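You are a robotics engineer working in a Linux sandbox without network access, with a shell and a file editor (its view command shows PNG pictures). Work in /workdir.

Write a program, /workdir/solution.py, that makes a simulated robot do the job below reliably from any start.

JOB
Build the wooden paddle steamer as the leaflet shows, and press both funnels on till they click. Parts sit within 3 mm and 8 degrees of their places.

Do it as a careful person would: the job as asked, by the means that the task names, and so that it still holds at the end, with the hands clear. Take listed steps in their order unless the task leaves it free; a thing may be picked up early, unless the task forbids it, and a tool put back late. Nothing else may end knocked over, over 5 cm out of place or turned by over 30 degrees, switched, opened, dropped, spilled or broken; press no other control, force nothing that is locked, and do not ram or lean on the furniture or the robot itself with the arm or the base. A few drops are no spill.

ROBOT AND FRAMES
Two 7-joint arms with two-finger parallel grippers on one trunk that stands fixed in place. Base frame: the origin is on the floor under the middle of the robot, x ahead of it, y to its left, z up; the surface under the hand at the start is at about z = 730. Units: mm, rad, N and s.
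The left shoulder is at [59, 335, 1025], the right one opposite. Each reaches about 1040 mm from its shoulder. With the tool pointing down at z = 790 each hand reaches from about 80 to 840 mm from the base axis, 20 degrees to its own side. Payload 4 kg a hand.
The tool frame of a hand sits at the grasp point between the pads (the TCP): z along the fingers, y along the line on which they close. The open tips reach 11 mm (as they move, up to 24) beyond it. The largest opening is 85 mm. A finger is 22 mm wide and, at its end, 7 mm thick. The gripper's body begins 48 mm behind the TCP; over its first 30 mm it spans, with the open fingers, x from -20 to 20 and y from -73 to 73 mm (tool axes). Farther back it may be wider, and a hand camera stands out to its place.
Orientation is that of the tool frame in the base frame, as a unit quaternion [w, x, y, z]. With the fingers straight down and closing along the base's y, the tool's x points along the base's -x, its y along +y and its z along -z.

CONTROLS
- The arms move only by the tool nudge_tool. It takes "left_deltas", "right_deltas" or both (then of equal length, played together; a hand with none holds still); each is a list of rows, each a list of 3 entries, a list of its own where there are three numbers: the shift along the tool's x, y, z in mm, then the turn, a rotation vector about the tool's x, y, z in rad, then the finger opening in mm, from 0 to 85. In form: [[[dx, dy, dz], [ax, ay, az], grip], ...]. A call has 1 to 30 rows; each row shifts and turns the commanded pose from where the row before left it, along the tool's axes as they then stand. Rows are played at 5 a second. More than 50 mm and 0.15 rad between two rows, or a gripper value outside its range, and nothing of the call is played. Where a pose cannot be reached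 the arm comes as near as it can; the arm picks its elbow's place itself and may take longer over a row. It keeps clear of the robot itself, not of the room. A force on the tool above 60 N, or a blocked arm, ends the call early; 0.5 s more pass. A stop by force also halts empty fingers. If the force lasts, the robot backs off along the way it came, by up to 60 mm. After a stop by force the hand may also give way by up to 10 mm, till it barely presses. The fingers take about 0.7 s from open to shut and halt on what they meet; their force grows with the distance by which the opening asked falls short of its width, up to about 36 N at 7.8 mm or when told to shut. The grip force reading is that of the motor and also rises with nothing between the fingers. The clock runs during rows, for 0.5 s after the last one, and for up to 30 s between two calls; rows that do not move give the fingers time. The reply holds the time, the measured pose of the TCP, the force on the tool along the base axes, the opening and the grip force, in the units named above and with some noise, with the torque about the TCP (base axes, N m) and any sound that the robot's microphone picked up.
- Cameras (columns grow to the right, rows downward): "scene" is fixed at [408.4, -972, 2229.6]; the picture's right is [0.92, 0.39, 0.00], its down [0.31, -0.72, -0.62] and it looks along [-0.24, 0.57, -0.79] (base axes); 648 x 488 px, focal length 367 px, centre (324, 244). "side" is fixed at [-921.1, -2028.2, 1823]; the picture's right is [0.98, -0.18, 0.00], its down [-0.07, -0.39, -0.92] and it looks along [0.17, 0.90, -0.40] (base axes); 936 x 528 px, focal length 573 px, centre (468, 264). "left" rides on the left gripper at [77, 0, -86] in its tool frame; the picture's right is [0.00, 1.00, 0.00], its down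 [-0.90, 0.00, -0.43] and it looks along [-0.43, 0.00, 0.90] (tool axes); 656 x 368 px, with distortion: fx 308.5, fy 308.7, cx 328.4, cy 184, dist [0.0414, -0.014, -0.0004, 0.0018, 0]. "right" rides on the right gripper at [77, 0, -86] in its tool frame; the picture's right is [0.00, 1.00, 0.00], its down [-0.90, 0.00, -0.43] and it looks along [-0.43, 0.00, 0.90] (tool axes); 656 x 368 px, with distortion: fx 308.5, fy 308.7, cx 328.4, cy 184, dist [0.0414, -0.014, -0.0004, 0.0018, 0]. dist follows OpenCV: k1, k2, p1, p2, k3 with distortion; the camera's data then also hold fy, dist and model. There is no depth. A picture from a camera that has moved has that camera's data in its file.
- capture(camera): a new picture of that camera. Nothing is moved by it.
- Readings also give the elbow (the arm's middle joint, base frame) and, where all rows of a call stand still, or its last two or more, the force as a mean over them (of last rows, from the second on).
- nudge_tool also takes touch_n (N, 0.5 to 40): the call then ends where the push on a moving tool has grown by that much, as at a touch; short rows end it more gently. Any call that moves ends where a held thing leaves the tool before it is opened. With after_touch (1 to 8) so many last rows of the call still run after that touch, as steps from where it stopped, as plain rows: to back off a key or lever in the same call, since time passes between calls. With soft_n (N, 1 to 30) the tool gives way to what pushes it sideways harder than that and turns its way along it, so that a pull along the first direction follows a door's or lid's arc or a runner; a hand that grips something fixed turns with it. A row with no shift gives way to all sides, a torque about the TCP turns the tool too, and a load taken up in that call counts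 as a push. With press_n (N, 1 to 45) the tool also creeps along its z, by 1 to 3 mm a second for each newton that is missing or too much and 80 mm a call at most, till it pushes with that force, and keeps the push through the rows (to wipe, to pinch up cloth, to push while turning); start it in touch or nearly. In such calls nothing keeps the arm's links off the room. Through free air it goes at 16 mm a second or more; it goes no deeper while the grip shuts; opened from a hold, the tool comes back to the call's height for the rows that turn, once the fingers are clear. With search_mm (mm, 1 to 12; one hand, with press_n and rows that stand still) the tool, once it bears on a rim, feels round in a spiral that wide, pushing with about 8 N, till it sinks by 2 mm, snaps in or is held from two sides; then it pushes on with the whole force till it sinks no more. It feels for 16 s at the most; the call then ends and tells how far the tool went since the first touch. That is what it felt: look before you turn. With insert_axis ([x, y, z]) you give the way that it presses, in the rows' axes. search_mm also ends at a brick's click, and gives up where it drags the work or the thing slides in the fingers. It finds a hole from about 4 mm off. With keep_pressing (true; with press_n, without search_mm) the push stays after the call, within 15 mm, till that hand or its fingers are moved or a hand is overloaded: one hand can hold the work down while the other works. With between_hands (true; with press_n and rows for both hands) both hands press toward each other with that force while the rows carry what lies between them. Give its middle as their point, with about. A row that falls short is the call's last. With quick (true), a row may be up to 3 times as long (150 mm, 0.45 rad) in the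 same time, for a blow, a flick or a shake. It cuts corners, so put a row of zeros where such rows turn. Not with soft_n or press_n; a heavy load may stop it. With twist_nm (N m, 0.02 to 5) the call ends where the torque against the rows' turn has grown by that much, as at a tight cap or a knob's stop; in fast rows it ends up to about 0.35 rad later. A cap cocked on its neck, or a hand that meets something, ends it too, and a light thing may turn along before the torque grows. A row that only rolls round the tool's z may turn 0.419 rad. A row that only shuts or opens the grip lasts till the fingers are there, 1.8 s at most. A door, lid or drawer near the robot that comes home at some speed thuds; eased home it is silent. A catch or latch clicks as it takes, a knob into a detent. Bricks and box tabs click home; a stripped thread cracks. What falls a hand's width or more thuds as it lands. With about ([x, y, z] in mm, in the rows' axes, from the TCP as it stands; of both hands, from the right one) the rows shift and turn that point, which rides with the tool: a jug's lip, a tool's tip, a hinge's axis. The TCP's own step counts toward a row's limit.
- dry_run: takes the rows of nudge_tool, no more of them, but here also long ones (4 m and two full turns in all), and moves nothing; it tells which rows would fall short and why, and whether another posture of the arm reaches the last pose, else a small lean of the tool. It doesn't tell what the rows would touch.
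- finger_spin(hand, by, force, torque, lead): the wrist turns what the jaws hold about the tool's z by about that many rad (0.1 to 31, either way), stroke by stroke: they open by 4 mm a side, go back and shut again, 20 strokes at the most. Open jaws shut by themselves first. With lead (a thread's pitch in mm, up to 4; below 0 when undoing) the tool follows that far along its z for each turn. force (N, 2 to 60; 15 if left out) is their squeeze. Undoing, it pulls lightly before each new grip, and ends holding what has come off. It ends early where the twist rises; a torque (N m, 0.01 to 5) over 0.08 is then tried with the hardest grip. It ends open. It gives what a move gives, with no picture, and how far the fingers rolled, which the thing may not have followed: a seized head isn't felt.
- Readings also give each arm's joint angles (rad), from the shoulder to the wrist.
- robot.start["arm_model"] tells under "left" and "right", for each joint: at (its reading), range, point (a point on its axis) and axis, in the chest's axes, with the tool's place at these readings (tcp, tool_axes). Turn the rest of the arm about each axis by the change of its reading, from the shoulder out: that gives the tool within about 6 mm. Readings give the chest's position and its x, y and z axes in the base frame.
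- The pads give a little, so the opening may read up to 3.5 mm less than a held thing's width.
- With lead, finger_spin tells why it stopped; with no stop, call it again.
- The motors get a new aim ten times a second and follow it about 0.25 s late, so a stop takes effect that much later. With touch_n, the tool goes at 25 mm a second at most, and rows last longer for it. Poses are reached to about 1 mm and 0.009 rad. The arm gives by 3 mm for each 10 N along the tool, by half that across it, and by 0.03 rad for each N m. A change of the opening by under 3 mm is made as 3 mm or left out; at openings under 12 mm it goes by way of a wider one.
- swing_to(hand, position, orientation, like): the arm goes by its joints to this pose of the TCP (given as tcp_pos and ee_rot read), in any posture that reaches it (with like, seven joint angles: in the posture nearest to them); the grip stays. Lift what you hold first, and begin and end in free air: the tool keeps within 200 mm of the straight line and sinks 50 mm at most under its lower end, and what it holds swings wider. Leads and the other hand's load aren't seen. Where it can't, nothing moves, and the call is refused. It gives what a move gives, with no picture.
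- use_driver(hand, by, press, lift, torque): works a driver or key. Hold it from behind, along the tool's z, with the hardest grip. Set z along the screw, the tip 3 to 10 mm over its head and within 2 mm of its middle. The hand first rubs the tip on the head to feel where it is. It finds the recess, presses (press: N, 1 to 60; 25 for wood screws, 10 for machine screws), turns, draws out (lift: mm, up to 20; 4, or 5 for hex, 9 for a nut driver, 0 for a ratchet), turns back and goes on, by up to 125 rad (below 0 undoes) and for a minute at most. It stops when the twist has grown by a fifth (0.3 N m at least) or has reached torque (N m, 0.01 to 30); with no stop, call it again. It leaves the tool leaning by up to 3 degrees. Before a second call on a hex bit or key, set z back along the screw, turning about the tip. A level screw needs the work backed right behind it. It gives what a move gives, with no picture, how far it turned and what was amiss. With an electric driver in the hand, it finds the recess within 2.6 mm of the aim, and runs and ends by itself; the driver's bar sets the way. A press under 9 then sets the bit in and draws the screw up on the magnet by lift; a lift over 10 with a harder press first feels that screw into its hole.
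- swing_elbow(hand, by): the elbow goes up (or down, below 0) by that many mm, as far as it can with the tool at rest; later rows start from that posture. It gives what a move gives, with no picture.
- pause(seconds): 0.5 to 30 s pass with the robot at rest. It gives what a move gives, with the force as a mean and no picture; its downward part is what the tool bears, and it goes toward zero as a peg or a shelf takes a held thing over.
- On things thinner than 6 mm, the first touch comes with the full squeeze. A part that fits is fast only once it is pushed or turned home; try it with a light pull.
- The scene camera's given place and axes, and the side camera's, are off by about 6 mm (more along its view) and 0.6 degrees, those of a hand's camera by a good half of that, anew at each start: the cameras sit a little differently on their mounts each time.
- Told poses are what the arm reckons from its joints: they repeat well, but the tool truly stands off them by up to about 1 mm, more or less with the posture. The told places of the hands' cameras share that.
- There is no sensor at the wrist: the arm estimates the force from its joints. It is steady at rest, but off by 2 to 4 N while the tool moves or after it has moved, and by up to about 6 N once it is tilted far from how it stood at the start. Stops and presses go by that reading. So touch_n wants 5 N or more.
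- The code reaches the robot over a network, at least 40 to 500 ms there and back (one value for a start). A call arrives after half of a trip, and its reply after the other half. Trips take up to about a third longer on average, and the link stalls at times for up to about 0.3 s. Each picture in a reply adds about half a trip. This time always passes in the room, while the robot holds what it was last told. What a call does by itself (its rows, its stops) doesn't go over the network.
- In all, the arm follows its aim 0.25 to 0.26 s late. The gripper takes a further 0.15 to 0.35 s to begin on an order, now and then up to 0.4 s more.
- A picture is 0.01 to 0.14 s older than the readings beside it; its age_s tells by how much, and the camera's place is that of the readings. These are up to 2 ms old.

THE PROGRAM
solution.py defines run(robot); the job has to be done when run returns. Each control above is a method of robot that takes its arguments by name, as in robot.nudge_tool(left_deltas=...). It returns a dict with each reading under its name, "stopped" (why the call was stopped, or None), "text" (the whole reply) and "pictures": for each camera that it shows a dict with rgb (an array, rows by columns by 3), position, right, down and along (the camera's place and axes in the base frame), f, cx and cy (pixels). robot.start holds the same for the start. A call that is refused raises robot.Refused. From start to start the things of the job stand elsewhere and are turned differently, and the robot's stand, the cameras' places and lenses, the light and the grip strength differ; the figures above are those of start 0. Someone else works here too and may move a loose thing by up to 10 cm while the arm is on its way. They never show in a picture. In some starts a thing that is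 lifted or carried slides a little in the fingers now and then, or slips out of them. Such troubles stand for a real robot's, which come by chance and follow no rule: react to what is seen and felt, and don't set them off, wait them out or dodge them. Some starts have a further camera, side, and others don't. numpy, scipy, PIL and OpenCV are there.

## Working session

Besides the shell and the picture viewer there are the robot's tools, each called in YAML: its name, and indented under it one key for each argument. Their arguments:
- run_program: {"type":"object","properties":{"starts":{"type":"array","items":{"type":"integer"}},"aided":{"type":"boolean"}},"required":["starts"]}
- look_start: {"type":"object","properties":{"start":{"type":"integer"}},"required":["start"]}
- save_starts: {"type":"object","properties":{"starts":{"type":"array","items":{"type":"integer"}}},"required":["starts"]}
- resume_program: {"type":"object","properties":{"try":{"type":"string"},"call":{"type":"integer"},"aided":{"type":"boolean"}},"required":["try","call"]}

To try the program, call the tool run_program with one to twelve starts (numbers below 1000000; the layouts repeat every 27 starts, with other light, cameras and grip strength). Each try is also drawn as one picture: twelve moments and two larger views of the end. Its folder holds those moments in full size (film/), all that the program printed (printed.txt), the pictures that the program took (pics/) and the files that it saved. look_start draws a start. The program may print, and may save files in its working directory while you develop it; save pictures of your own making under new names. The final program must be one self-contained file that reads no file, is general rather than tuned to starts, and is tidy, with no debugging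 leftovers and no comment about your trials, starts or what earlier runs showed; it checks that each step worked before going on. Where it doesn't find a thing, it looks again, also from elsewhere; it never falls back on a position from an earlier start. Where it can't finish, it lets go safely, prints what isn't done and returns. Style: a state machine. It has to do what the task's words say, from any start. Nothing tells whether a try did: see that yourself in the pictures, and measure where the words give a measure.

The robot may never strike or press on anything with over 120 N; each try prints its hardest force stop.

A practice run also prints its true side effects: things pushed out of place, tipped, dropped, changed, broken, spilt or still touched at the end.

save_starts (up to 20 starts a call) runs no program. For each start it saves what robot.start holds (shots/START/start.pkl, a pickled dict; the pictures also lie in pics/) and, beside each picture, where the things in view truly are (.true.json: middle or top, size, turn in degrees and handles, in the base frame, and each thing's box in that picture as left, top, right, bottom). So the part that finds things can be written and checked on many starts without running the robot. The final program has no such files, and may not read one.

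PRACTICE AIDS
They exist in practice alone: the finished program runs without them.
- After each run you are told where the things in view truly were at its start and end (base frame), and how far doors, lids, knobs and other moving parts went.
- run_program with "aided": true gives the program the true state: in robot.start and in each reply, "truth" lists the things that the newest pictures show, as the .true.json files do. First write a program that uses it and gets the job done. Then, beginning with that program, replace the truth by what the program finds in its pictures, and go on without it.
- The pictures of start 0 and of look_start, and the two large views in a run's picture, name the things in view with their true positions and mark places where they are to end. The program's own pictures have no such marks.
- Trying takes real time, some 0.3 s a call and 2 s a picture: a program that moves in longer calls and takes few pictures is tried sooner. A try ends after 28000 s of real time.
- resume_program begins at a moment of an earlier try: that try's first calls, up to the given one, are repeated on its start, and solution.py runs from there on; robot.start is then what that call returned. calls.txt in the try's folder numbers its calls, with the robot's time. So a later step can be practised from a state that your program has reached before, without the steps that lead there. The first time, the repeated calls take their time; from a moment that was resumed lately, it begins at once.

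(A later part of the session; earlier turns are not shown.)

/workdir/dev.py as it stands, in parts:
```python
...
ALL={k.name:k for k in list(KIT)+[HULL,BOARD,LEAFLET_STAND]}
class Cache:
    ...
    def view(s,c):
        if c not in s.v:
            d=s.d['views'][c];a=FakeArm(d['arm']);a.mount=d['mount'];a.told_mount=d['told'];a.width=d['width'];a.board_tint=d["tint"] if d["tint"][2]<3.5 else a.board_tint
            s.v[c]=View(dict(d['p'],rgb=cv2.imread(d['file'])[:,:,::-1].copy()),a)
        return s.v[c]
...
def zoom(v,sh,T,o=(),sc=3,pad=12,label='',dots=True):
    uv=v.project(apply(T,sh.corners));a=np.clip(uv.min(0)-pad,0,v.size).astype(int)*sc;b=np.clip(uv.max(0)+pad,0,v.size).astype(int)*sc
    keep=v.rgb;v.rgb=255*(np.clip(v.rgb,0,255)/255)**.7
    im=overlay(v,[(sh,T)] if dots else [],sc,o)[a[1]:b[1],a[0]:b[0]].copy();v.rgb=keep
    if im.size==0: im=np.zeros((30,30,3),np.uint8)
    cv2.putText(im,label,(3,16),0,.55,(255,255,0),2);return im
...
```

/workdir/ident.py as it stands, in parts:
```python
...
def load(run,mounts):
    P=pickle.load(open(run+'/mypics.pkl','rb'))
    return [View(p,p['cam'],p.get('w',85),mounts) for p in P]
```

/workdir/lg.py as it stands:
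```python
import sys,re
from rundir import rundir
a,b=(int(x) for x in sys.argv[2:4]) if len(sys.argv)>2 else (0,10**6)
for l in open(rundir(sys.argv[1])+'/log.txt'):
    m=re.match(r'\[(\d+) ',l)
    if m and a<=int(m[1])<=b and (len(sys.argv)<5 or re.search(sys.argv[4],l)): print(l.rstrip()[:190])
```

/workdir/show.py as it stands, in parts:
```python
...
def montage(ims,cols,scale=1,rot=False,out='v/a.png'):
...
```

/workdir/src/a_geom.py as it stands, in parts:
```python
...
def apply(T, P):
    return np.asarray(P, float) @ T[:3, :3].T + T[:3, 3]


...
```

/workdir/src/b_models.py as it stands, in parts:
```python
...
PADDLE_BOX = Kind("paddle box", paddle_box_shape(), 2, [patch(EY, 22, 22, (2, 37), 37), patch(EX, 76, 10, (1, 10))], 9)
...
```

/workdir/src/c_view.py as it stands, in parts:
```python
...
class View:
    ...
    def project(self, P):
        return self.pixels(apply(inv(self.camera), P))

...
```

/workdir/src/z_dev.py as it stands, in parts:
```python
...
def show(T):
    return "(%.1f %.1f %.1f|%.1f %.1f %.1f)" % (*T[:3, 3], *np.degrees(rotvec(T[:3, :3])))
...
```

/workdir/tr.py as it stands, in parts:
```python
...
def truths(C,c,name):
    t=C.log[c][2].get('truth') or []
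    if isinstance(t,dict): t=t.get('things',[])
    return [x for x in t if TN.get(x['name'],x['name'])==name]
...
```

View /workdir/runs/018_start16/film.png

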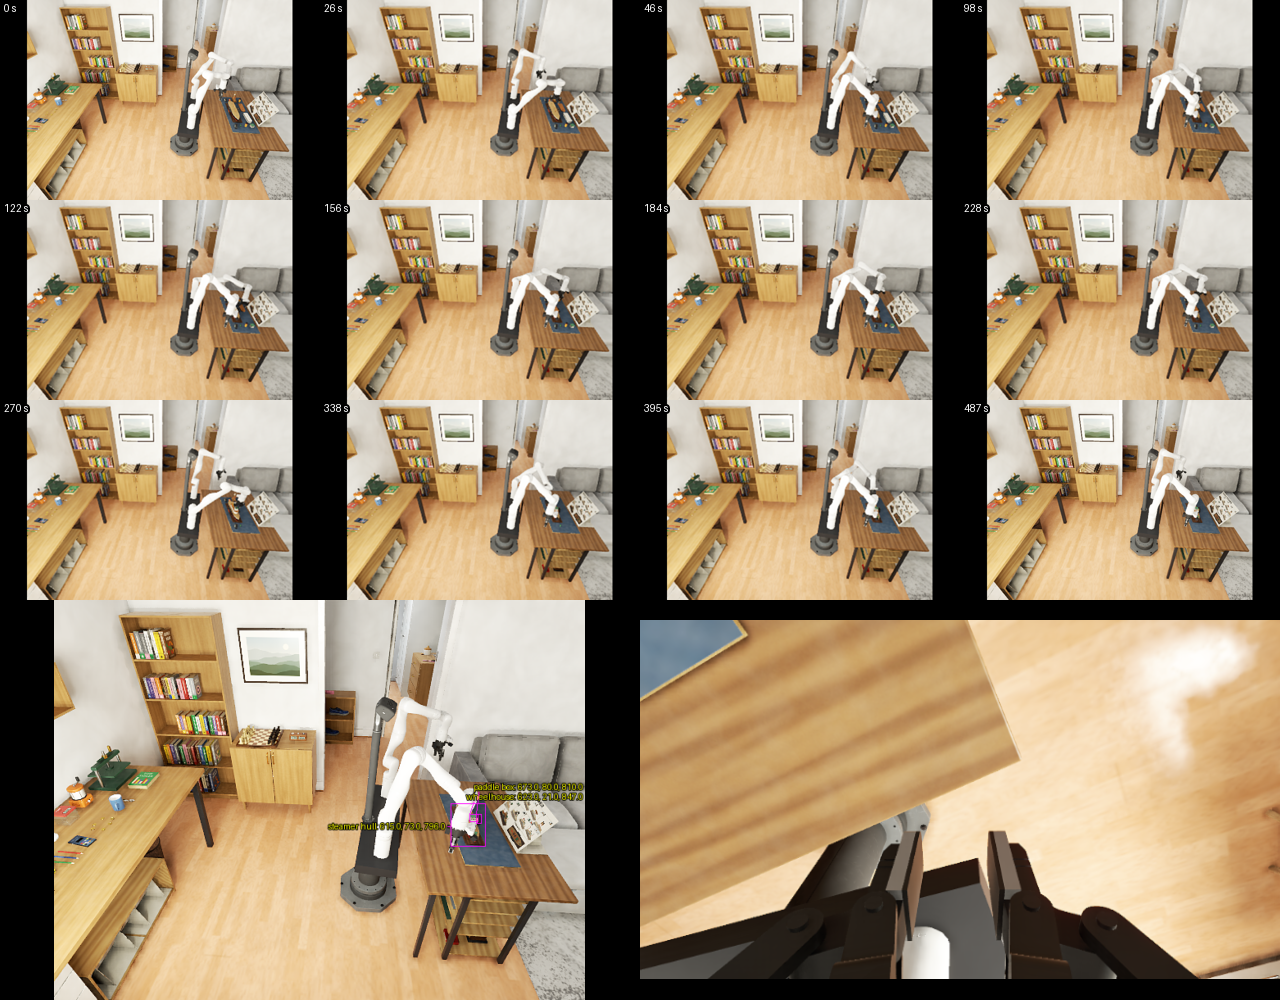

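```bash
cd /workdir && ls runs/018_start16 && cat vw.py show.py rundir.py calls.py && python lg.py 18.16 0 400 "inspect" && python lg.py 17.3 0 1400 "inspect" && ls runs/018_start16/pics | tail -8
```

```text
calls.txt
film
film.png
kept.pkl
log.txt
pics
printed.txt
rec.pkl
solution.py
"""vw.py RUN calls cols scale [gamma] : raw pictures by call number"""
from dev import *
C=Cache(sys.argv[1]);ims=[]
for c in eval(sys.argv[2]):
    if c in C.d['views']:
        im=cv2.imread(C.d['views'][c]['file'])[:,:,::-1].copy();im=(255*(im/255)**float(sys.argv[5] if len(sys.argv)>5 else .75)).astype(np.uint8)
        cv2.putText(im,str(c),(5,20),0,.7,(255,255,0),2);ims.append(im)
montage(ims,int(sys.argv[3]),float(sys.argv[4]))
import sys,pickle,numpy as np,cv2
def montage(ims,cols,scale=1,rot=False,out='v/a.png'):
    L=[]
    for i,im in enumerate(ims):
        if rot: im=im[::-1,::-1]
        im=cv2.resize(np.ascontiguousarray(im),None,fx=scale,fy=scale,interpolation=cv2.INTER_CUBIC)
        L.append(im)
    H=max(i.shape[0] for i in L);W=max(i.shape[1] for i in L)
    rows=(len(L)+cols-1)//cols
    M=np.zeros((rows*H,cols*W,3),np.uint8)
    for i,im in enumerate(L): M[i//cols*H:i//cols*H+im.shape[0],i%cols*W:i%cols*W+im.shape[1]]=im
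    cv2.imwrite(out,M[:,:,::-1])
if __name__=='__main__':
    P=pickle.load(open(sys.argv[1]+'/mypics.pkl','rb'))
    idx=eval(sys.argv[2]); 
    montage([P[i]['rgb'] for i in idx],int(sys.argv[3]),float(sys.argv[4]),len(sys.argv)>5 and sys.argv[5]=='r', sys.argv[6] if len(sys.argv)>6 else 'v/a.png')
import glob
def rundir(r):
    r=str(r);a,_,b=r.partition('.')
    return sorted(glob.glob(f'/workdir/runs/{int(a):03d}_start{b or "*"}'))[0]
from rundir import rundir
import pickle,sys,glob,numpy as np
L=pickle.load(open(rundir(sys.argv[1])+'/rec.pkl','rb'))
for i in eval(sys.argv[2]):
    if i>=len(L): break
    n,a,r=L[i]
    if n!='nudge_tool': print(i,n,r['text'][:100] if n=='dry_run' else '');continue
    h='left' if 'left_deltas' in a else 'right';rows=a[h+'_deltas']
    print(i,r['time_s'],h,len(rows),'rows g',rows[-1][2],{k:np.round(v,2) for k,v in a.items() if 'deltas' not in k},r[h+'_tcp_pos'],'F',r[h+'_wrist_force'],'M',r[h+'_moment'],'w',r[h+'_grip_width'],r[h+'_grasp_force'],(r['stopped'] or '')[:70],[k+':'+str(r[k]) for k in r if 'sound' in k or 'heard' in k], r[h+'_joint angles'] if len(sys.argv)>3 else '')
[304 481s] inspect saloon block 0.24 0.08
[304 481s] inspect wheelhouse 0.66 1.0
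[304 481s] inspect funnel 0.64 1.0
[304 481s] inspect funnel 0.66 1.0
[304 481s] inspect paddle box 0.54 1.0
[304 481s] inspect paddle box 0.5 1.0
[304 481s] inspect capstan 0.49 1.0
[304 481s] inspect lifeboat 0.7 1.0
[304 481s] inspect sun deck 0.58 0.59
[304 481s] inspect mast 0.59 0.98
[304 481s] inspect flagstaff 0.58 0.99
[633 1251s] inspect saloon block 0.54 0.09
[633 1251s] inspect paddle box 0.45 1.0
[633 1251s] inspect lifeboat 0.7 0.95
[633 1251s] inspect mast 0.57 1.0
[633 1251s] inspect sun deck 0.62 0.59
[633 1251s] inspect funnel 0.65 1.0
[633 1251s] inspect funnel 0.68 1.0
[633 1251s] inspect wheelhouse 0.72 1.0
[633 1251s] inspect paddle box 0.49 1.0
[633 1251s] inspect capstan 0.39 1.0
[633 1251s] inspect flagstaff 0.52 0.96
332_left.json
332_left.png
336_left.json
336_left.png
339_left.json
339_left.png
342_left.json
342_left.png
```

```bash
cd /workdir && cat > fin.py <<'E'
"""fin.py RUN... : the last inspection pictures of runs, cropped to the steamer"""
from dev import *
ims=[]
n=int(sys.argv[1])
for run in sys.argv[2:]:
    C=Cache(run);cs=sorted(C.d['views'])[-3:]
    H=[f for c in sorted(C.d['fits']) for f in C.d['fits'][c] if f[0]=='hull'][-1][1]
    for c in cs[:n]:
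        v=C.view(c);uv=v.project(apply(H,np.array(list(product((-210,210),(-75,75),(0,160))))));a=np.clip(uv.min(0),0,v.size).astype(int);b=np.clip(uv.max(0),0,v.size).astype(int)
        im=(255*(np.clip(v.rgb,0,255)/255)**.75).astype(np.uint8)[a[1]:b[1],a[0]:b[0]].copy();cv2.putText(im,run,(3,16),0,.55,(255,255,0),2);ims.append(im)
montage(ims,3,1 if len(ims)<=6 else .8)
E
python fin.py 3 18.16 17.3
```

```text
(no output)
```

View /workdir/v/a.png

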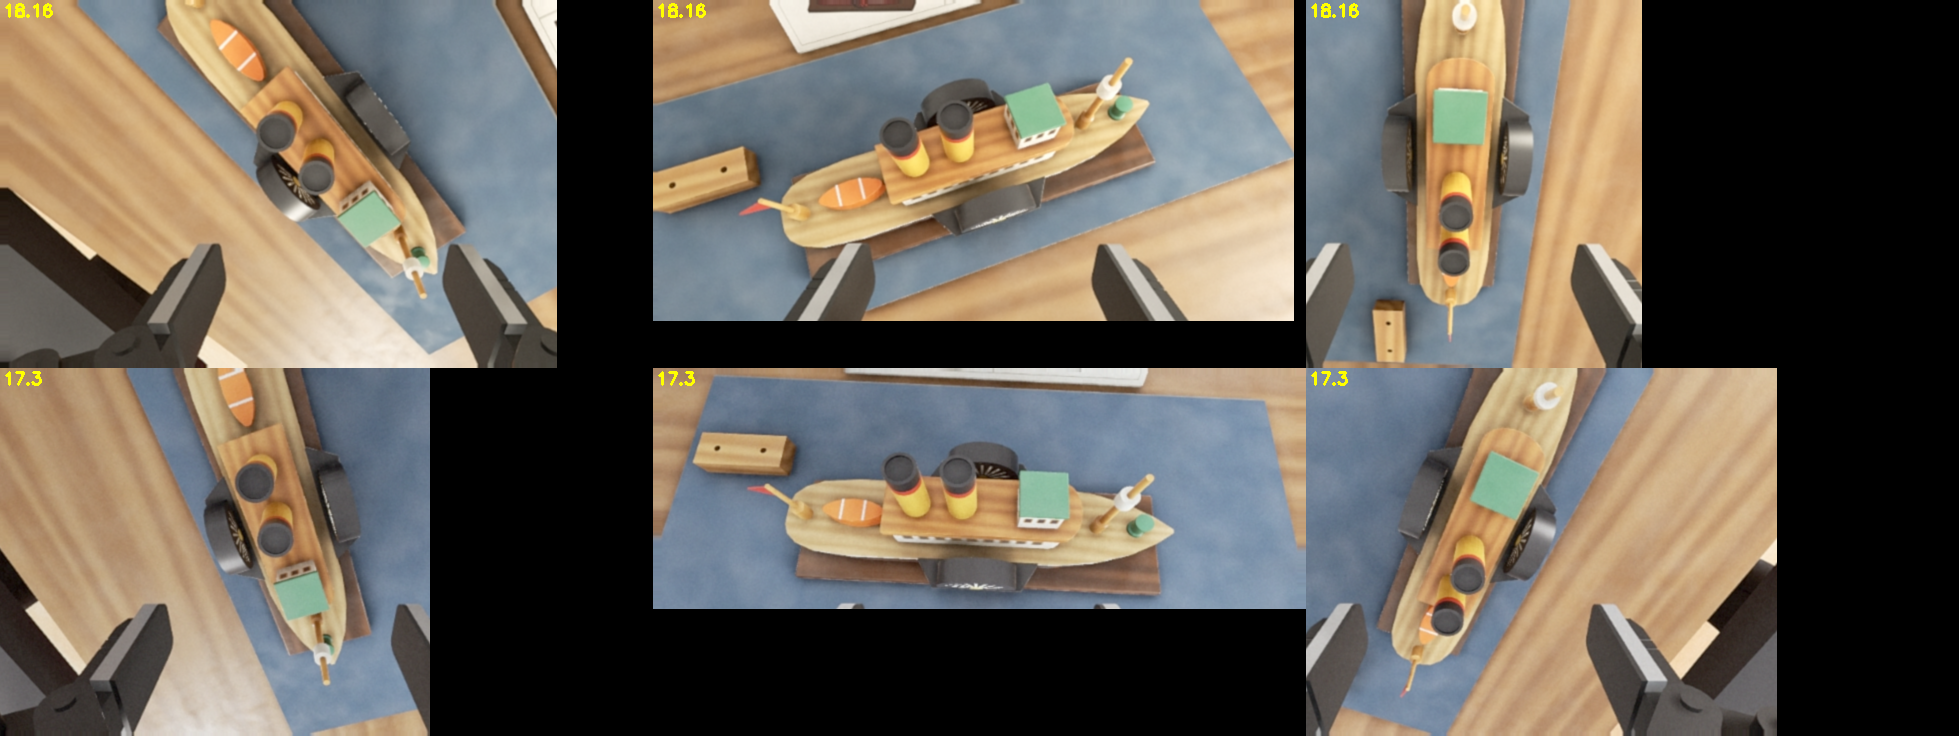

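```bash
cd /workdir && python - <<'E'
import pickle,numpy as np,glob
np.set_printoptions(suppress=True,precision=2,linewidth=170)
L=pickle.load(open('runs/018_start21/rec.pkl','rb'))
s=L[0][2]
for h in('left','right'): print(h,np.array(s['arm_model'][h]['range']).T, s[h+'_tcp_pos'],s[h+'_joint angles'])
for i,(n,a,r) in enumerate(L[:22]):
    if n=='nudge_tool' and 'left_deltas' in a: print(i,r['left_tcp_pos'],r['left_joint angles'],r['left_elbow'])
    if n=='dry_run' and 'short' in r['text']: print(i,r['text'][:300],[(np.round(x[0]),np.round(x[1],2)) for x in a['left_deltas']])
for i,(n,a,r) in enumerate(L[100:140]):
    if n=='nudge_tool' and 'left_deltas' in a: print(i+100,r['left_tcp_pos'],r['left_joint angles'],r['left_elbow'])
for d in sorted(glob.glob('runs/01[678]_*')):
    L=pickle.load(open(d+'/rec.pkl','rb'));o=[]
    for h in('left','right'):
        Q=np.array([r[h+'_joint angles'] for n,a,r in L if h+'_joint angles' in r]);R=np.array(L[0][2]['arm_model'][h]['range'])
        o.append(np.minimum(Q.min(0)-R[:,0],R[:,1]-Q.max(0)))
    print(d[5:],*o,sum('short' in r['text'] for n,a,r in L if n=='dry_run'))
E
```

```text
left [[-3.05 -2.2  -3.05  0.03 -3.05 -2.04 -3.05]
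 [ 3.05  2.2   3.05  2.53  3.05  2.04  3.05]] [448.4, 308.2, 1063.7] [2.246, -0.763, 1.363, 1.611, 0.749, 1.682, 2.285]
right [[-3.05 -2.2  -3.05  0.03 -3.05 -2.04 -3.05]
 [ 3.05  2.2   3.05  2.53  3.05  2.04  3.05]] [443.2, -121.9, 1076.0] [0.096, 0.358, -0.588, 1.386, 0.197, 1.456, 2.466]
2 [410.8, 470.0, 1029.2] [1.869, -0.309, 2.051, 1.728, 0.279, 1.279, 0.314] [109.9, 443.1, 1427.0]
3 [404.3, 496.8, 1021.7] [1.895, -0.291, 2.189, 1.731, 0.246, 1.246, -0.068] [112.1, 434.9, 1429.0]
19 left hand would fall short: row 3 (row 3: joint 1 at its end (1 is at the shoulder); short by 13.0 mm and 0.017 rad; another posture of the arm reaches the last pose) [(array([  8., 188., -29.]), array([-0.05,  0.22,  0.11])), (array([ 34., 187., -12.]), array([-0.03,  0.23,  0.11])), (array([ 37., 126.,   5.]), array([-0.01,  0.16,  0.08]))]
125 [505.3, 19.8, 1093.7] [1.689, 0.422, 1.22, 1.614, -0.08, 0.845, -0.565] [49.1, 152.1, 1406.1]
128 [608.4, 265.9, 957.9] [0.688, 0.459, 0.761, 1.794, -0.513, 0.606, 0.298] [211.0, 215.0, 1400.0]
131 [584.5, 19.6, 909.0] [0.981, 0.986, 1.026, 1.047, -0.705, 1.447, -1.367] [263.8, 41.1, 1253.0]
134 [582.9, 7.6, 909.0] [0.738, 0.801, 0.457, 1.155, -0.422, 1.199, 0.916] [289.0, 130.0, 1316.0]
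137 [402.5, 496.2, 1022.3] [0.354, 0.293, 1.051, 1.731, -0.26, 1.274, 0.456] [181.9, 294.0, 1426.0]
016_start11 [1.87 0.71 1.59 0.36 1.89 0.41 0.56] [1.8  1.   2.26 0.4  2.68 0.4  0.69] 0
016_start13 [1.84 0.71 1.57 0.36 1.89 0.47 0.67] [1.92 0.97 2.43 0.51 2.75 0.54 0.71] 0
016_start4 [1.79 0.65 1.73 0.38 1.86 0.33 0.61] [2.35 1.   2.22 0.47 2.52 0.44 0.59] 0
016_start9 [1.86 0.67 1.59 0.17 1.35 0.38 0.6 ] [1.93 0.88 2.54 0.45 2.48 0.45 0.59] 0
017_start0 [2.39 0.99 2.21 0.42 2.36 0.43 0.61] [1.49 0.74 1.41 0.05 1.31 0.17 0.61] 0
017_start1 [1.74 0.76 1.17 0.25 1.41 0.25 0.46] [1.65 0.94 2.11 0.19 2.48 0.29 0.62] 0
017_start2 [1.65 0.81 1.76 0.07 1.58 0.2  0.32] [1.99 0.79 1.84 0.05 1.64 0.33 0.69] 0
017_start3 [1.54 0.41 1.73 0.23 1.81 0.24 0.46] [ 1.77  0.49  1.69 -0.02  1.86  0.21  0.5 ] 0
018_start15 [1.84 0.71 1.75 0.11 1.79 0.24 0.62] [2.32 1.04 2.29 0.59 2.56 0.52 0.56] 0
018_start16 [1.9  0.7  1.56 0.3  1.94 0.32 0.68] [1.9  1.04 2.42 0.56 2.72 0.52 0.69] 0
018_start17 [1.99 0.7  1.72 0.35 2.   0.36 0.38] [2.07 0.96 2.69 0.5  2.74 0.51 0.58] 0
018_start18 [1.94 0.79 2.08 0.24 1.92 0.32 0.54] [1.89 1.01 2.41 0.47 2.78 0.45 0.65] 0
018_start19 [1.87 0.89 2.12 0.27 2.32 0.37 0.57] [2.23 0.74 2.12 0.3  2.46 0.34 0.57] 0
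018_start20 [2.03 0.64 1.64 0.2  1.27 0.35 0.66] [2.31 0.96 2.38 0.46 2.56 0.49 0.58] 0
018_start21 [0.81 0.79 0.84 0.2  2.25 0.34 0.77] [1.7  0.68 1.69 0.33 1.67 0.34 0.59] 7
018_start22 [1.9  0.96 2.24 0.29 2.35 0.28 0.45] [2.16 0.69 1.91 0.33 2.38 0.39 0.55] 0
```

```bash
cd /workdir && python - <<'E'
import pickle,numpy as np,glob
np.set_printoptions(suppress=True,precision=2,linewidth=170)
for n in sorted(int(d.split('/')[1]) for d in glob.glob('shots/*')):
    s=pickle.load(open(f'shots/{n}/start.pkl','rb'))
    q=[np.array(s[h+'_joint angles']) for h in('left','right')]
    if any(x[1]<0.15 or abs(x[0])>1.2 or abs(x[2])>1.5 or abs(x[4])>1.3 or x[5]<0.3 or x[6]<1.5 for x in q): print(n,*q,np.round(s['left_tcp_pos']),np.round(s['right_tcp_pos']))
print(n)
for d in sorted(glob.glob('runs/018_*'))[:4]:
    L=pickle.load(open(d+'/rec.pkl','rb'));r=L[-1][2]
    print(r['left_tcp_pos'],r['left_joint angles'],r['right_joint angles'])
print(L[0][2]['arm_model']['left'])
E
```

```text
2 [ 0.27  0.32  0.69  1.38 -0.2   1.51 -2.74] [-0.12  0.44  0.67  1.36 -0.27  1.43 -2.37] [ 483.  418. 1096.] [ 470. -572. 1048.]
6 [ 0.63  0.46  1.29  1.57 -0.45  1.45 -2.45] [-0.11  0.43  0.68  1.23 -0.27  1.57 -2.4 ] [ 467.  418. 1047.] [ 474. -563. 1094.]
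18 [ 0.34  0.51  0.97  1.41 -0.42  1.44 -2.51] [ 0.71  0.27 -0.03  1.4   0.01  1.49  2.4 ] [ 517.  446. 1036.] [ 373.  -48. 1094.]
21 [ 2.25 -0.76  1.36  1.61  0.75  1.68  2.29] [ 0.1   0.36 -0.59  1.39  0.2   1.46  2.47] [ 448.  308. 1064.] [ 443. -122. 1076.]
23 [ 2.14 -0.73  1.26  1.56  0.71  1.78  2.34] [-0.13  0.44  0.72  1.26 -0.28  1.54 -2.33] [ 428.  334. 1102.] [ 462. -583. 1085.]
24 [ 0.61  0.53  1.08  1.5  -0.47  1.39 -2.65] [-0.03  0.35 -0.69  1.51  0.22  1.36  2.47] [ 517.  354. 1017.] [ 436. -144. 1049.]
26
[396.7, 505.1, 1019.3] [-1.115, 0.291, -0.812, 1.705, 0.218, 1.236, -0.049] [-0.248, 0.204, 0.281, 1.723, -0.056, 1.222, 0.237]
[395.9, 504.1, 1020.2] [-0.848, 0.227, -0.45, 1.714, 0.099, 1.222, 0.075] [-0.12, 0.22, 0.438, 1.712, -0.099, 1.234, 0.283]
[395.5, 504.2, 1018.6] [-0.784, 0.218, -0.361, 1.719, 0.072, 1.215, 0.106] [-0.244, 0.209, 0.288, 1.714, -0.066, 1.227, 0.246]
[402.4, 506.4, 1018.1] [-1.114, 0.314, -0.827, 1.688, 0.234, 1.243, -0.065] [-0.185, 0.216, 0.354, 1.71, -0.079, 1.232, 0.257]
{'at': [0.33859, 0.50981, 0.97232, 1.4097, -0.41923, 1.43833, -2.5131], 'range': [[-3.05433, 3.05433], [-2.19911, 2.19911], [-3.05433, 3.05433], [0.03491, 2.53073], [-3.05433, 3.05433], [-2.04204, 2.04204], [-3.05433, 3.05433]], 'point': [[60.0, 330.0, -128.4], [61.8, 335.1, 0.0], [160.7, 307.0, 183.6], [260.7, 268.0, 364.7], [431.1, 384.4, 334.7], [516.2, 445.9, 320.8], [516.5, 445.8, 153.3]], 'axis': [[0.0, 0.0, -1.0], [0.3321, 0.9432, 0.0], [0.4603, -0.1621, 0.8728], [-0.4931, 0.7709, 0.4032], [0.8025, 0.5821, -0.1314], [-0.5872, 0.8095, -0.0003], [0.0007, 0.0001, -1.0]], 'slides': [False, False, False, False, False, False, False], 'tcp': [516.6, 445.8, 11.3], 'tool_axes': [[-1.0, 0.001, -0.0007], [0.001, 1.0, 0.0001], [0.0007, 0.0001, -1.0]]}
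```

save_starts:
  starts: [48,75,102]

```text
shots/48: start.pkl, pics/000_scene.true.json, pics/000_right.true.json, pics/000_left.true.json, pics/000_side.true.json
shots/75: start.pkl, pics/000_scene.true.json, pics/000_right.true.json, pics/000_left.true.json, pics/000_side.true.json
shots/102: start.pkl, pics/000_scene.true.json, pics/000_right.true.json, pics/000_left.true.json, pics/000_side.true.json
```

```bash
cd /workdir && python - <<'E'
import pickle,numpy as np,glob
np.set_printoptions(suppress=True,precision=2,linewidth=170)
for n in (21,48,75,102):
    s=pickle.load(open(f'shots/{n}/start.pkl','rb'))
    q=[np.array(s[h+'_joint angles']) for h in('left','right')]
    print(n,*q,np.round(s['left_tcp_pos']),np.round(s['right_tcp_pos']),np.round(s['left_elbow']))
E
cat src/a_geom.py | sed -n 1,110p
```

```text
21 [ 2.25 -0.76  1.36  1.61  0.75  1.68  2.29] [ 0.1   0.36 -0.59  1.39  0.2   1.46  2.47] [ 448.  308. 1064.] [ 443. -122. 1076.] [ 247.  547. 1333.]
48 [-0.72  0.31 -1.33  1.55  0.3   1.52  2.52] [-0.21  0.32 -0.87  1.46  0.25  1.47  2.48] [ 398.  231. 1104.] [ 428. -168. 1086.] [ 145.  418. 1428.]
75 [ 0.52  0.46  0.92  1.46 -0.37  1.4  -2.73] [-0.25  0.56 -0.89  1.47  0.44  1.32  2.48] [ 517.  357. 1035.] [ 506. -198. 1001.] [ 230.  241. 1399.]
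102 [-0.65  0.54 -1.29  1.49  0.52  1.5   2.5 ] [-0.16  0.48 -0.72  1.4   0.32  1.38  2.58] [ 470.  274. 1062.] [ 506. -197. 1032.] [ 221.  465. 1389.]
from contextlib import suppress
from functools import cached_property, lru_cache
from itertools import product

import cv2
import numpy as np
from scipy.optimize import linprog
from scipy.spatial import ConvexHull, KDTree
from scipy.spatial.transform import Rotation

# ---------------------------------------------------------------- geometry

EX, EY, EZ = np.eye(3)
UPRIGHT = 0.995


def rot(v):
    return Rotation.from_rotvec(np.asarray(v, float)).as_matrix()


def rotvec(R):
    return Rotation.from_matrix(R).as_rotvec()


def unit(v):
    v = np.asarray(v, float)
    return v / (np.linalg.norm(v, axis=-1, keepdims=True) + 1e-12)


def frame(p=(0, 0, 0), R=None):
    T = np.eye(4)
    T[:3, 3] = p
    if R is not None:
        T[:3, :3] = R
    return T


def planar(x, y, z, yaw):
    return frame((x, y, z), rot(EZ * yaw))


def yawed(yaw):
    return planar(0, 0, 0, yaw)


def inv(T):
    return frame(-T[:3, :3].T @ T[:3, 3], T[:3, :3].T)


def apply(T, P):
    return np.asarray(P, float) @ T[:3, :3].T + T[:3, 3]


def shifted(T, d):
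    return frame(T[:3, 3] + d, T[:3, :3])


def twisted(T, d, about=None):
    """T shifted by d[:3] and turned by d[3:] about a point, in the outer frame's axes."""
    about = T[:3, 3] if about is None else about
    R = rot(d[3:])
    return frame(R @ (T[:3, 3] - about) + about + d[:3], R @ T[:3, :3])


def yaw_of(T):
    return np.arctan2(T[1, 0], T[0, 0])


def wrapped(a):
    return (a + np.pi) % (2 * np.pi) - np.pi


def apart(A, B):
    """Distance and angle between two poses."""
    return np.linalg.norm(A[:3, 3] - B[:3, 3]), np.linalg.norm(rotvec(A[:3, :3].T @ B[:3, :3]))


def angle(a, b):
    return np.arccos(np.clip(unit(a) @ unit(b), -1, 1))


def levelling(up):
    """The shortest turn that makes this direction point up."""
    return rot(unit(np.cross(up, EZ) + 1e-6 * EY) * angle(up, EZ))


def circle(r, x=0.0, y=0.0, n=24):
    a = np.arange(n) * 2 * np.pi / n
    r = r * 2 / (1 + np.cos(np.pi / n))
    return np.c_[x + r * np.cos(a), y + r * np.sin(a)]


def oblong(x0, x1, y0, y1):
    return np.array([(x0, y0), (x1, y0), (x1, y1), (x0, y1)], float)


def square(h, x=0.0, y=0.0):
    return oblong(x - h, x + h, y - h, y + h)


def mirrored(half):
    """An outline from its half-widths, given as (x, y) from stern to bow."""
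    half = np.array(half, float)
    return np.vstack([half * (1, -1), half[::-1]])


def at(outline, z):
    return np.c_[outline, np.full(len(outline), float(z))]
```

save_starts:
  starts: [1000,1001,1002,1003,1004,1005,1006,1007,1008,1009,1010,1011,1012,1013,1014,1015,1016,1017,1018,1019]

```text
shots/1000: start.pkl, pics/000_scene.true.json, pics/000_right.true.json, pics/000_left.true.json, pics/000_side.true.json
shots/1001: start.pkl, pics/000_scene.true.json, pics/000_right.true.json, pics/000_left.true.json, pics/000_side.true.json
shots/1002: start.pkl, pics/000_scene.true.json, pics/000_right.true.json, pics/000_left.true.json, pics/000_side.true.json
shots/1003: start.pkl, pics/000_scene.true.json, pics/000_right.true.json, pics/000_left.true.json, pics/000_side.true.json
shots/1004: start.pkl, pics/000_scene.true.json, pics/000_right.true.json, pics/000_left.true.json, pics/000_side.true.json
shots/1005: start.pkl, pics/000_scene.true.json, pics/000_right.true.json, pics/000_left.true.json, pics/000_side.true.json
shots/1006: start.pkl, pics/000_scene.true.json, pics/000_right.true.json, pics/000_left.true.json, pics/000_side.true.json
shots/1007: start.pkl, pics/000_scene.true.json, pics/000_right.true.json, pics/000_left.true.json, pics/000_side.true.json
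shots/1008: start.pkl, pics/000_scene.true.json, pics/000_right.true.json, pics/000_left.true.json, pics/000_side.true.json
shots/1009: start.pkl, pics/000_scene.true.json, pics/000_right.true.json, pics/000_left.true.json, pics/000_side.true.json
shots/1010: start.pkl, pics/000_scene.true.json, pics/000_right.true.json, pics/000_left.true.json, pics/000_side.true.json
shots/1011: start.pkl, pics/000_scene.true.json, pics/000_right.true.json, pics/000_left.true.json, pics/000_side.true.json
shots/1012: start.pkl, pics/000_scene.true.json, pics/000_right.true.json, pics/000_left.true.json, pics/000_side.true.json
shots/1013: start.pkl, pics/000_scene.true.json, pics/000_right.true.json, pics/000_left.true.json, pics/000_side.true.json
shots/1014: start.pkl, pics/000_scene.true.json, pics/000_right.true.json, pics/000_left.true.json, pics/000_side.true.json
shots/1015: start.pkl, pics/000_scene.true.json, pics/000_right.true.json, pics/000_left.true.json, pics/000_side.true.json
shots/1016: start.pkl, pics/000_scene.true.json, pics/000_right.true.json, pics/000_left.true.json, pics/000_side.true.json
shots/1017: start.pkl, pics/000_scene.true.json, pics/000_right.true.json, pics/000_left.true.json, pics/000_side.true.json
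shots/1018: start.pkl, pics/000_scene.true.json, pics/000_right.true.json, pics/000_left.true.json, pics/000_side.true.json
shots/1019: start.pkl, pics/000_scene.true.json, pics/000_right.true.json, pics/000_left.true.json, pics/000_side.true.json
```

```bash
cd /workdir && python - <<'E'
import pickle,numpy as np,glob
np.set_printoptions(suppress=True,precision=2,linewidth=170)
P=[]
for n in sorted(int(d.split('/')[1]) for d in glob.glob('shots/*')):
    s=pickle.load(open(f'shots/{n}/start.pkl','rb'))
    q=[np.array(s[h+'_joint angles']) for h in('left','right')];P.append(s['left_tcp_pos']+s['right_tcp_pos']+list(s['chest position']))
    if any(x[1]<0.15 or abs(x[0])>1.2 or abs(x[2])>1.6 or abs(x[4])>1.3 or x[5]<0.3 for x in q): print(n,*q,np.round(s['left_tcp_pos']),np.round(s['right_tcp_pos']),np.round(s['left_elbow']),np.round(s['right_elbow']))
print(len(P),np.min(P,0),np.max(P,0))
E
```

```text
21 [ 2.25 -0.76  1.36  1.61  0.75  1.68  2.29] [ 0.1   0.36 -0.59  1.39  0.2   1.46  2.47] [ 448.  308. 1064.] [ 443. -122. 1076.] [ 247.  547. 1333.] [ 204. -323. 1420.]
23 [ 2.14 -0.73  1.26  1.56  0.71  1.78  2.34] [-0.13  0.44  0.72  1.26 -0.28  1.54 -2.33] [ 428.  334. 1102.] [ 462. -583. 1085.] [ 218.  557. 1342.] [ 240. -361. 1404.]
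1009 [ 2.33 -0.83  1.36  1.61  0.81  1.7   2.2 ] [ 0.24  0.32 -0.38  1.31  0.12  1.53  2.54] [ 460.  290. 1051.] [ 443. -121. 1103.] [ 278.  543. 1315.] [ 188. -305. 1425.]
1010 [ 2.1  -0.63  1.42  1.63  0.62  1.61  2.45] [ 0.76  0.27  0.03  1.39 -0.01  1.49  2.41] [ 432.  330. 1076.] [ 374.  -44. 1095.] [ 193.  535. 1368.] [ 144. -258. 1431.]
1015 [ 2.2  -0.76  1.29  1.59  0.74  1.75  2.3 ] [ 0.15  0.33 -0.5   1.32  0.16  1.54  2.51] [ 437.  323. 1082.] [ 442. -126. 1104.] [ 236.  557. 1333.] [ 193. -317. 1424.]
50 [ 394.8  128.2  996.9  372.4 -583.3  995.7   -0.2   -0.3 1024.6] [ 555.6  445.7 1104.8  530.8  -19.4 1104.2    0.2    0.2 1025. ]
```

```bash
cd /workdir && python lg.py 17.0 195 275 "==|check paddle|held|off|found|TROUBLE|width|insert|at take" | cut -c1-150 | head -40; python tr.py 17.0 | grep paddle | head -8
```

```text
[195 327s]    check paddle box 0.75 1.0 (-0.1 0.4 1.1|-0.0 0.0 -0.1)
[197 332s] at take (-0.4 0.3 -0.0|-0.1 -0.2 -0.2) [-0.4 -0.2  1.9]
[198 332s]    check paddle box 0.83 0.99 (0.3 0.0 -0.3|-0.0 -0.0 -0.2)
[199 334s] width 75.9 [-0.6 -0.5  1.9]
[201 336s] TROUBLE carry the part slipped out of the fingers (583.6 -310.1 831.4|-177.1 23.8 12.4)
[212 349s]    found (569.8 -321.0 739.9|-0.1 -0.0 76.8) up [-0. -0.  1.]
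[212 349s] == paddle box right 6.4 w 22 lean [8, 8] [ 9.54  0.   35.15] 38 27
[217 365s]    check paddle box 0.46 0.96 (-4.1 -0.4 0.5|0.0 0.0 0.4)
[219 370s] at take (-0.2 -0.7 0.6|-0.1 -0.3 0.1) [-0.4  0.1  1.8]
[220 370s]    check paddle box 0.47 0.96 (0.1 0.2 0.1|0.0 -0.0 0.2)
[221 371s] width 22.1 [-0.9  0.4  1.5]
[224 376s] held 0.17 (0.3 -0.1 -0.5|-0.0 0.3 0.0) 0.64 (-2.1 -0.1 -2.0|0.0 9.3 -0.1)
[224 376s]    off (-4.1 -1.4 38.8|-0.1 9.4 0.6)
[226 377s] held 0.48 (0.2 0.3 -0.3|-0.0 0.1 0.1) 0.73 (-3.0 -0.0 -2.7|0.1 10.3 -0.1)
[226 377s]    off (4.2 1.8 17.3|-0.3 1.1 -0.2)
[228 378s] held 0.49 (0.2 0.4 -0.3|0.0 0.1 0.0) 0.75 (-3.1 -0.0 -2.7|0.1 10.4 -0.1)
[228 378s]    off (4.3 2.2 17.7|-0.1 0.9 0.4)
[230 379s] held 0.47 (0.2 0.3 -0.3|-0.0 0.1 0.1) 0.72 (-3.4 0.0 -2.7|0.1 11.2 -0.2)
[230 379s]    off (4.1 2.0 17.5|-0.5 1.6 0.6)
[232 382s] insert True [ 3.73 -4.83 16.84] [-0.7 -3.  -1.8]
[237 399s] held 0.41 (-0.0 0.4 -0.3|0.0 0.0 0.1) 0.61 (-3.8 0.1 -2.9|0.1 12.2 -0.1)
[237 399s]    off (4.9 -5.2 10.8|0.4 1.3 3.7)
[239 401s] held 0.43 (-0.0 0.4 -0.3|0.0 0.0 0.1) 0.64 (-3.8 0.1 -2.9|0.1 12.3 -0.1)
[239 401s]    off (4.5 -6.2 10.9|0.2 1.8 3.6)
[241 402s] held 0.19 (0.1 -0.2 -0.5|0.0 0.2 -0.0) 0.61 (-3.9 0.1 -2.8|0.1 12.4 -0.1)
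[241 402s]    off (7.5 -3.7 12.2|0.0 0.8 1.3)
[243 403s] held 0.19 (0.1 -0.2 -0.4|-0.0 0.1 -0.0) 0.56 (-3.8 0.1 -2.8|0.0 12.1 -0.1)
[243 403s]    off (-0.2 -1.9 13.9|-0.4 -0.3 0.2)
[245 404s] held 0.19 (0.2 0.1 -0.5|-0.1 0.2 0.0) 0.65 (-3.0 0.0 -2.9|0.0 10.2 -0.1)
[245 404s]    off (0.4 -0.7 14.4|0.4 -2.0 0.0)
[247 408s] insert True [1.42 1.48 9.14] [-1.1 -0.8  3.9]
[251 426s] held 0.46 (-0.0 0.4 -0.3|0.0 0.0 0.1) 0.64 (-3.6 0.0 -2.8|0.0 11.4 -0.0)
[251 426s]    off (3.6 -5.6 8.8|0.7 1.1 2.6)
[253 428s] held 0.41 (-0.0 0.4 -0.3|0.0 0.1 0.1) 0.64 (-3.8 0.0 -2.9|0.0 12.2 -0.0)
[253 428s]    off (4.2 -6.4 10.3|0.4 1.6 2.6)
[255 429s] held 0.2 (0.1 -0.0 -0.5|0.0 0.2 -0.0) 0.62 (-3.3 0.0 -2.9|-0.0 10.9 -0.0)
[255 429s]    off (-0.1 -6.1 13.2|-0.4 -1.0 0.7)
[257 430s] held 0.25 (0.0 -0.3 -0.4|-0.0 0.1 -0.0) 0.56 (-3.1 0.0 -2.9|0.0 10.5 -0.0)
[257 430s]    off (-1.0 -2.4 14.0|-0.3 -0.4 0.1)
[259 431s] held 0.21 (0.1 -0.0 -0.5|-0.1 0.2 0.0) 0.67 (-3.1 0.0 -2.8|0.0 10.4 -0.0)Traceback (most recent call last):
  File "/workdir/tr.py", line 25, in <module>
    a,b=in_tool(C,ref,name),in_tool(C,c,name)
        ~~~~~~~^^^^^^^^^^^^
  File "/workdir/tr.py", line 17, in in_tool
    v=C.d['views'][c];T=truths(C,c,name)
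      ~~~~~~~~~~~~^^^
KeyError: 42
```

```bash
cd /workdir && cat > t18.py <<'E'
from tr import *
C=Cache('17.0');ims=[]
print(truths(C,217,'paddle box'))
for c in (217,220,224,226):
    F=[f for f in C.d['fits'][c] if f[0]=='paddle box'];f=max(F,key=lambda f:f[4][0]);v=C.view(f[2]);o=[(ALL[a].shape,b) for a,b in f[3]]
    print(c,[round(f[4][0],2) for f in F][:12],show(f[1]))
    ims.append(zoom(v,PADDLE_BOX.shape,f[1],o,sc=2,pad=25,label=str(c)))
montage(ims,4)
E
python t18.py; python calls.py 17.0 "range(221,234)" | cut -c1-170
```

```text
[{'name': 'paddle box', 'centre': [624.0, 187.0, 758.0], 'size': [76.0, 22.0, 38.0], 'yaw': -90.0, 'tilt': 0, 'foot_top_z': [739.0, 777.0]}, {'name': 'paddle box', 'centre': [569.0, -326.0, 765.0], 'size': [76.0, 22.0, 38.0], 'yaw': -104.0, 'tilt': 10, 'foot_top_z': [739.0, 790.0]}]
217 [np.float64(0.46)] (569.2 -325.1 740.4|-0.1 -0.0 77.1)
220 [np.float64(0.47)] (569.0 -324.9 740.5|-0.1 -0.0 77.3)
224 [np.float64(0.17), np.float64(0.35), np.float64(0.48), np.float64(0.52), np.float64(0.38), np.float64(0.49), np.float64(0.53), np.float64(0.49), np.float64(0.5), np.float64(0.62), np.float64(0.62), np.float64(0.61)] (682.8 -99.9 828.1|7.8 7.2 -97.4)
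226 [np.float64(0.48), np.float64(0.28), np.float64(0.4), np.float64(0.48), np.float64(0.3), np.float64(0.51), np.float64(0.56), np.float64(0.32), np.float64(0.57), np.float64(0.73), np.float64(0.51), np.float64(0.7)] (684.5 -107.4 806.0|0.7 1.2 -98.0)
221 371.2 right 1 rows g 0.0 {} [566.8, -334.6, 775.4] F [-0.9, 0.4, 1.5] M [0.06, 0.17, -0.02] w 22.1 36.0  [] 
222 372.5 right 3 rows g 0.0 {} [566.7, -334.2, 799.3] F [-1.0, -0.1, -0.2] M [0.12, 0.22, -0.11] w 22.1 35.6  [] 
223 375.7 right 12 rows g 0.0 {} [681.8, -112.3, 859.0] F [-0.4, 0.5, 1.6] M [0.09, 0.07, -0.09] w 22.1 35.5  [] 
224 capture 
225 376.9 right 2 rows g 0.0 {} [684.1, -114.7, 837.3] F [1.0, -4.3, 3.1] M [0.57, 0.43, 0.17] w 22.1 35.9  [] 
226 capture 
227 378.0 right 1 rows g 0.0 {} [684.4, -114.6, 837.5] F [-0.6, -11.8, 8.5] M [1.1, 0.64, 0.59] w 22.1 35.6  [] 
228 capture 
229 379.1 right 1 rows g 0.0 {} [684.3, -114.4, 837.3] F [-1.6, -17.6, 12.6] M [1.51, 0.82, 0.94] w 22.1 35.8  [] 
230 capture 
231 380.2 right 1 rows g 0.0 {} [684.5, -114.7, 837.7] F [-2.3, -25.2, 17.5] M [1.98, 1.03, 1.41] w 22.1 36.1  [] 
232 382.3 right 13 rows g 0.0 {'touch_n': np.int64(12)} [686.4, -114.0, 836.8] F [-0.7, -3.0, -1.8] M [0.44, 0.16, 0.05] w 22.1 35.9 stopped in row 8 (right hand): the fo
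233 385.3 right 12 rows g 0.0 {'press_n': np.int64(12), 'insert_axis': array([ 0.05, -0.  ,  1.  ])} [686.0, -114.7, 831.0] F [-3.2, -3.6, 11.3] M [0.28, 0.34, 0.08] w 22
```

View /workdir/v/a.png

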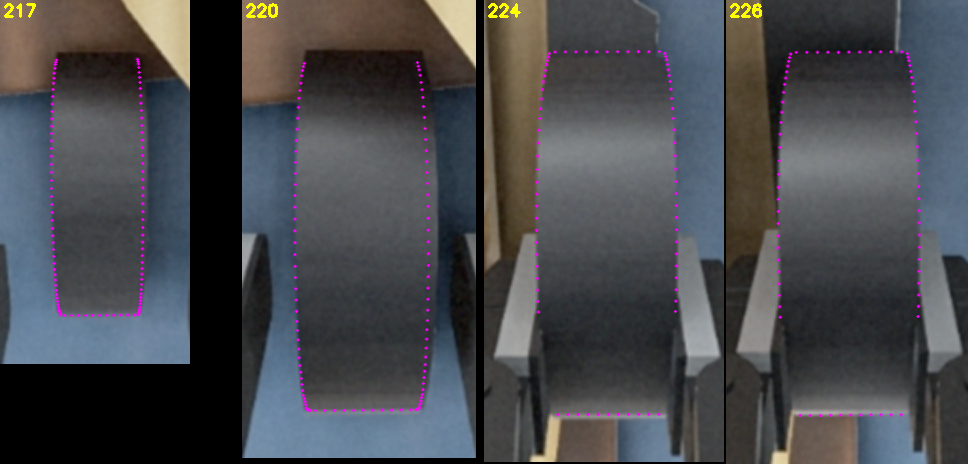

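```bash
cd /workdir && cat t16.py rep.py; for r in 17.0 17.1 17.2; do python lg.py $r 0 900 "found|==|TROUBLE|INJECT" | grep -v "TROUBLE choose" | tail -5 | cut -c1-140; done; python - <<'E'
from tr import *
ims=[]
for r,n in(('17.0','paddle box'),('17.1','paddle box'),('17.2','lifeboat')):
    C=Cache(r);best=None
    for c in sorted(C.d['fits'])[-14:]:
        for f in C.d['fits'][c]:
            if f[0]==n and f[1][2,2]<.99 and (best is None or f[4][0]*f[4][1]>best[4][0]*best[4][1]): best=f
    print(r,[t for t in truths(C,best[2],n) if t['tilt']>3],show(best[1]),best[1][2,:3],best[4])
    ims.append(zoom(C.view(best[2]),ALL[n].shape,best[1],[],sc=2,pad=70,label=r))
montage(ims,3)
E
```

```text
from t15 import *
rng=np.random.default_rng(int(sys.argv[1]))
for n in eval(sys.argv[2]):
    job=mkjob(n);sc=job.scene;done=set()
    for i in range(14):
        s=job.choose()
        if s==job.inspect: break
        part,plan=job.part,job.plan;k=part.kind
        if k not in done and k not in (SALOON,SUN_DECK):
            done.add(k)
            for R in k.attitudes:
                if R[2,2]>.99 or (k is FLAGSTAFF and abs(R[2,1])<.9): continue
                others=np.vstack([apply(T,sh.surface[::10]) for sh,T in sc.items(part,sc.board)]);kd=KDTree(others[:,:2])
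                while 1:
                    a=rng.uniform(0,.6);p=(1-a)*plan.start[:3,3]+a*plan.goal[:3,3]+rng.normal(0,35,3)
                    q=apply(inv(sc.board.pose),p);z=739 if abs(q[0])<380 and abs(q[1])<162 else 730
                    T=resting(k.shape,rot(EZ*rng.uniform(0,7))@R,p[0],p[1],z)
                    gap=kd.query(apply(T,k.shape.surface[::5])[:,:2])[0].min()
                    if gap>6: break
                twins=[t for t in sc.loose(k) if t is not part]
                for t in twins: t.kind=Kind('x',k.shape,k.fold)
                part.pose=T;out=[];t0=time.time();job.setbacks=0
                for j in range(4):
                    try: job.choose()
                    except Trouble as e: out.append(str(e));break
                    if job.part is not part:
                        place(job);continue
                    pl=job.plan;out.append('%s %.1f %s'%(job.arm.name[0],pl.price,[round(np.degrees(angle(-EZ,(X@pl.grip.tool)[:3,2]))) for X in (pl.start,pl.goal)]))
                    part.pose=pl.goal
                    if job.seat is not None:
                        sc.note_seat(part)
                        if part.seat is not None: break
                print(n,k.name,R[2].round(1),'at',T[:2,3].round(),'gap %.0f'%gap,'%.0fs'%(time.time()-t0),out,flush=True)
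                part.seat=None
                for t in twins: t.kind=k
        job.part,job.plan,job.seat=part,plan,1;place(job)
"""usage: from rep import *; job=replay(run, upto)"""
from dev import *
from rundir import rundir
class Stop(BaseException): pass
class Replay:
    replay=True
    class Refused(Exception): pass
    def __init__(s,run,upto=10**9):
        s.dir=rundir(run);s.log=pickle.load(open(s.dir+'/rec.pkl','rb'));s.i=0;s.upto=upto
        F=sorted(glob.glob(s.dir+'/pics/*.png'),key=lambda f:int(f.split('/')[-1].split('_')[0]));F=[f for f in F if not f.split('/')[-1].startswith('000')]
        s.files={}
        for i,(n,a,r) in enumerate(s.log):
            for c in r['pictures']: s.files[i,c]=s.dir+f'/pics/000_{c}.png' if i==0 else F.pop(0)
        s.start=s.get(0)
    def get(s,i):
        r=dict(s.log[i][2]);r['pictures']={c:dict(p,rgb=cv2.imread(s.files[i,c])[:,:,::-1].copy()) for c,p in r['pictures'].items()};return r
    def __getattr__(s,name):
        def call(**a):
            if name=='dry_run' and (s.i+1>=len(s.log) or s.log[s.i+1][0]!='dry_run'): return {'text':'every row is in reach','stopped':None}
            s.i+=1
            while name!='dry_run' and s.i<len(s.log) and s.log[s.i][0]=='dry_run': s.i+=1
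            if s.i>min(s.upto,len(s.log)-1): raise Stop()
            if s.log[s.i][0]!=name: print('DIVERGED at',s.i,name,s.log[s.i][0]);raise Stop()
            CLOCK[0]=s.i-1
            return s.get(s.i)
        return call
VIEWS={};FITS={}
_look=Arm.look
def look(self):
    v=_look(self);VIEWS[CLOCK[0]]=v;return v
Arm.look=look
_ag=agreement
import dev
def agreement(shape,T,view,others):
    r=_ag(shape,T,view,others);FITS.setdefault(CLOCK[0],[]).append((shape,T,view,others,r));return r
dev.agreement=agreement
JOB=[]
_init=Job.__init__
def init(s,r): _init(s,r);JOB.append(s)
Job.__init__=init
def replay(run,upto=10**9):
    JOB.clear()
    try: dev._run(Replay(run,upto))
    except (Stop,AttributeError): pass
    return JOB[0]
def crop(c,shape=None,sc=3,pad=25,both=True):
    sh,T,v,o,r=[f for f in FITS[c] if shape is None or f[0] is shape][-1]
    uv=v.project(apply(T,sh.corners));a=np.clip(uv.min(0)-pad,0,v.size).astype(int)*sc;b=np.clip(uv.max(0)+pad,0,v.size).astype(int)*sc
    v2=type('V',(),{})();g=np.clip(255*(np.clip(v.rgb,0,255)/255)**.7,0,255);keep=v.rgb;v.rgb=g
    im=overlay(v,[(sh,T)],sc,o)[a[1]:b[1],a[0]:b[0]].copy();v.rgb=keep
    cv2.putText(im,'%d %.2f'%(c,r[0]),(3,16),0,.55,(255,255,0),2);return im
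if __name__=='__main__': replay(sys.argv[1],int(sys.argv[2]) if len(sys.argv)>2 else 10**9)
[302 518s] == paddle box right 6.4 w 22 lean [16, 16] [ 4.37  0.   35.96] 38 27
[312 530s] TROUBLE carry the part slipped out of the fingers (614.0 -235.5 871.5|-130.2 -107.4 -18.4)
[323 541s]    found (590.0 -341.2 748.8|44.4 98.6 98.5) up [-0.  1. -0.]
[323 541s]    found (586.4 -392.6 746.2|-87.5 -55.2 -87.7) up [ 1. -0.  0.]
[323 541s] == paddle box right 6.7 w 22 lean [16, 16] [ 4.37  0.   35.96] 38 27
[227 376s] == paddle box right 5.2 w 76 lean [8, 8] [-0.    4.19 17.36] 85 85
[237 396s] INJECT paddle box 11
[238 398s] TROUBLE carry the part slipped out of the fingers (648.1 -87.7 889.3|-179.3 7.6 12.8)
[249 411s]    found (667.1 -146.7 758.1|71.3 93.6 86.4) up [ 0.17  0.97 -0.19] leaning
[249 411s] == paddle box left 5.8 w 76 lean [8, 8] [-0.    4.19 17.36] 85 85
[283 503s] == capstan right 2.0 w 18 lean [0, 0] [ 0.    0.   25.81] 34 28
[306 536s] == lifeboat left 7.3 w 24 lean [40, 40] [10.13  0.   33.27] 40 34
[318 554s] INJECT lifeboat 11
[319 557s] TROUBLE carry the part slipped out of the fingers (589.8 308.6 852.5|-153.6 -58.1 -9.8)
[330 569s]    found (580.2 305.0 739.3|-0.0 0.1 44.6) up [-0.  0.  1.]
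17.0 [{'name': 'paddle box', 'centre': [604.0, -329.0, 750.0], 'size': [76.0, 22.0, 38.0], 'yaw': -48.0, 'tilt': 90, 'foot_top_z': [739.0, 761.0]}] (589.6 -341.2 749.1|43.9 98.9 98.2) [-0.01  1.   -0.  ] (np.float64(0.7368112588031815), np.float64(1.0))
17.1 [{'name': 'paddle box', 'centre': [681.0, -140.0, 756.0], 'size': [76.0, 22.0, 38.0], 'yaw': -68.0, 'tilt': 107, 'foot_top_z': [735.0, 778.0]}] (664.6 -146.9 761.8|73.8 98.1 80.1) [ 0.14  0.95 -0.29] (np.float64(0.6741833202179209), np.float64(1.0))
17.2 [] (579.5 304.8 760.8|68.2 -166.3 7.6) [ 0.03 -0.08 -1.  ] (np.float64(0.6879477595480821), np.float64(1.0))
```

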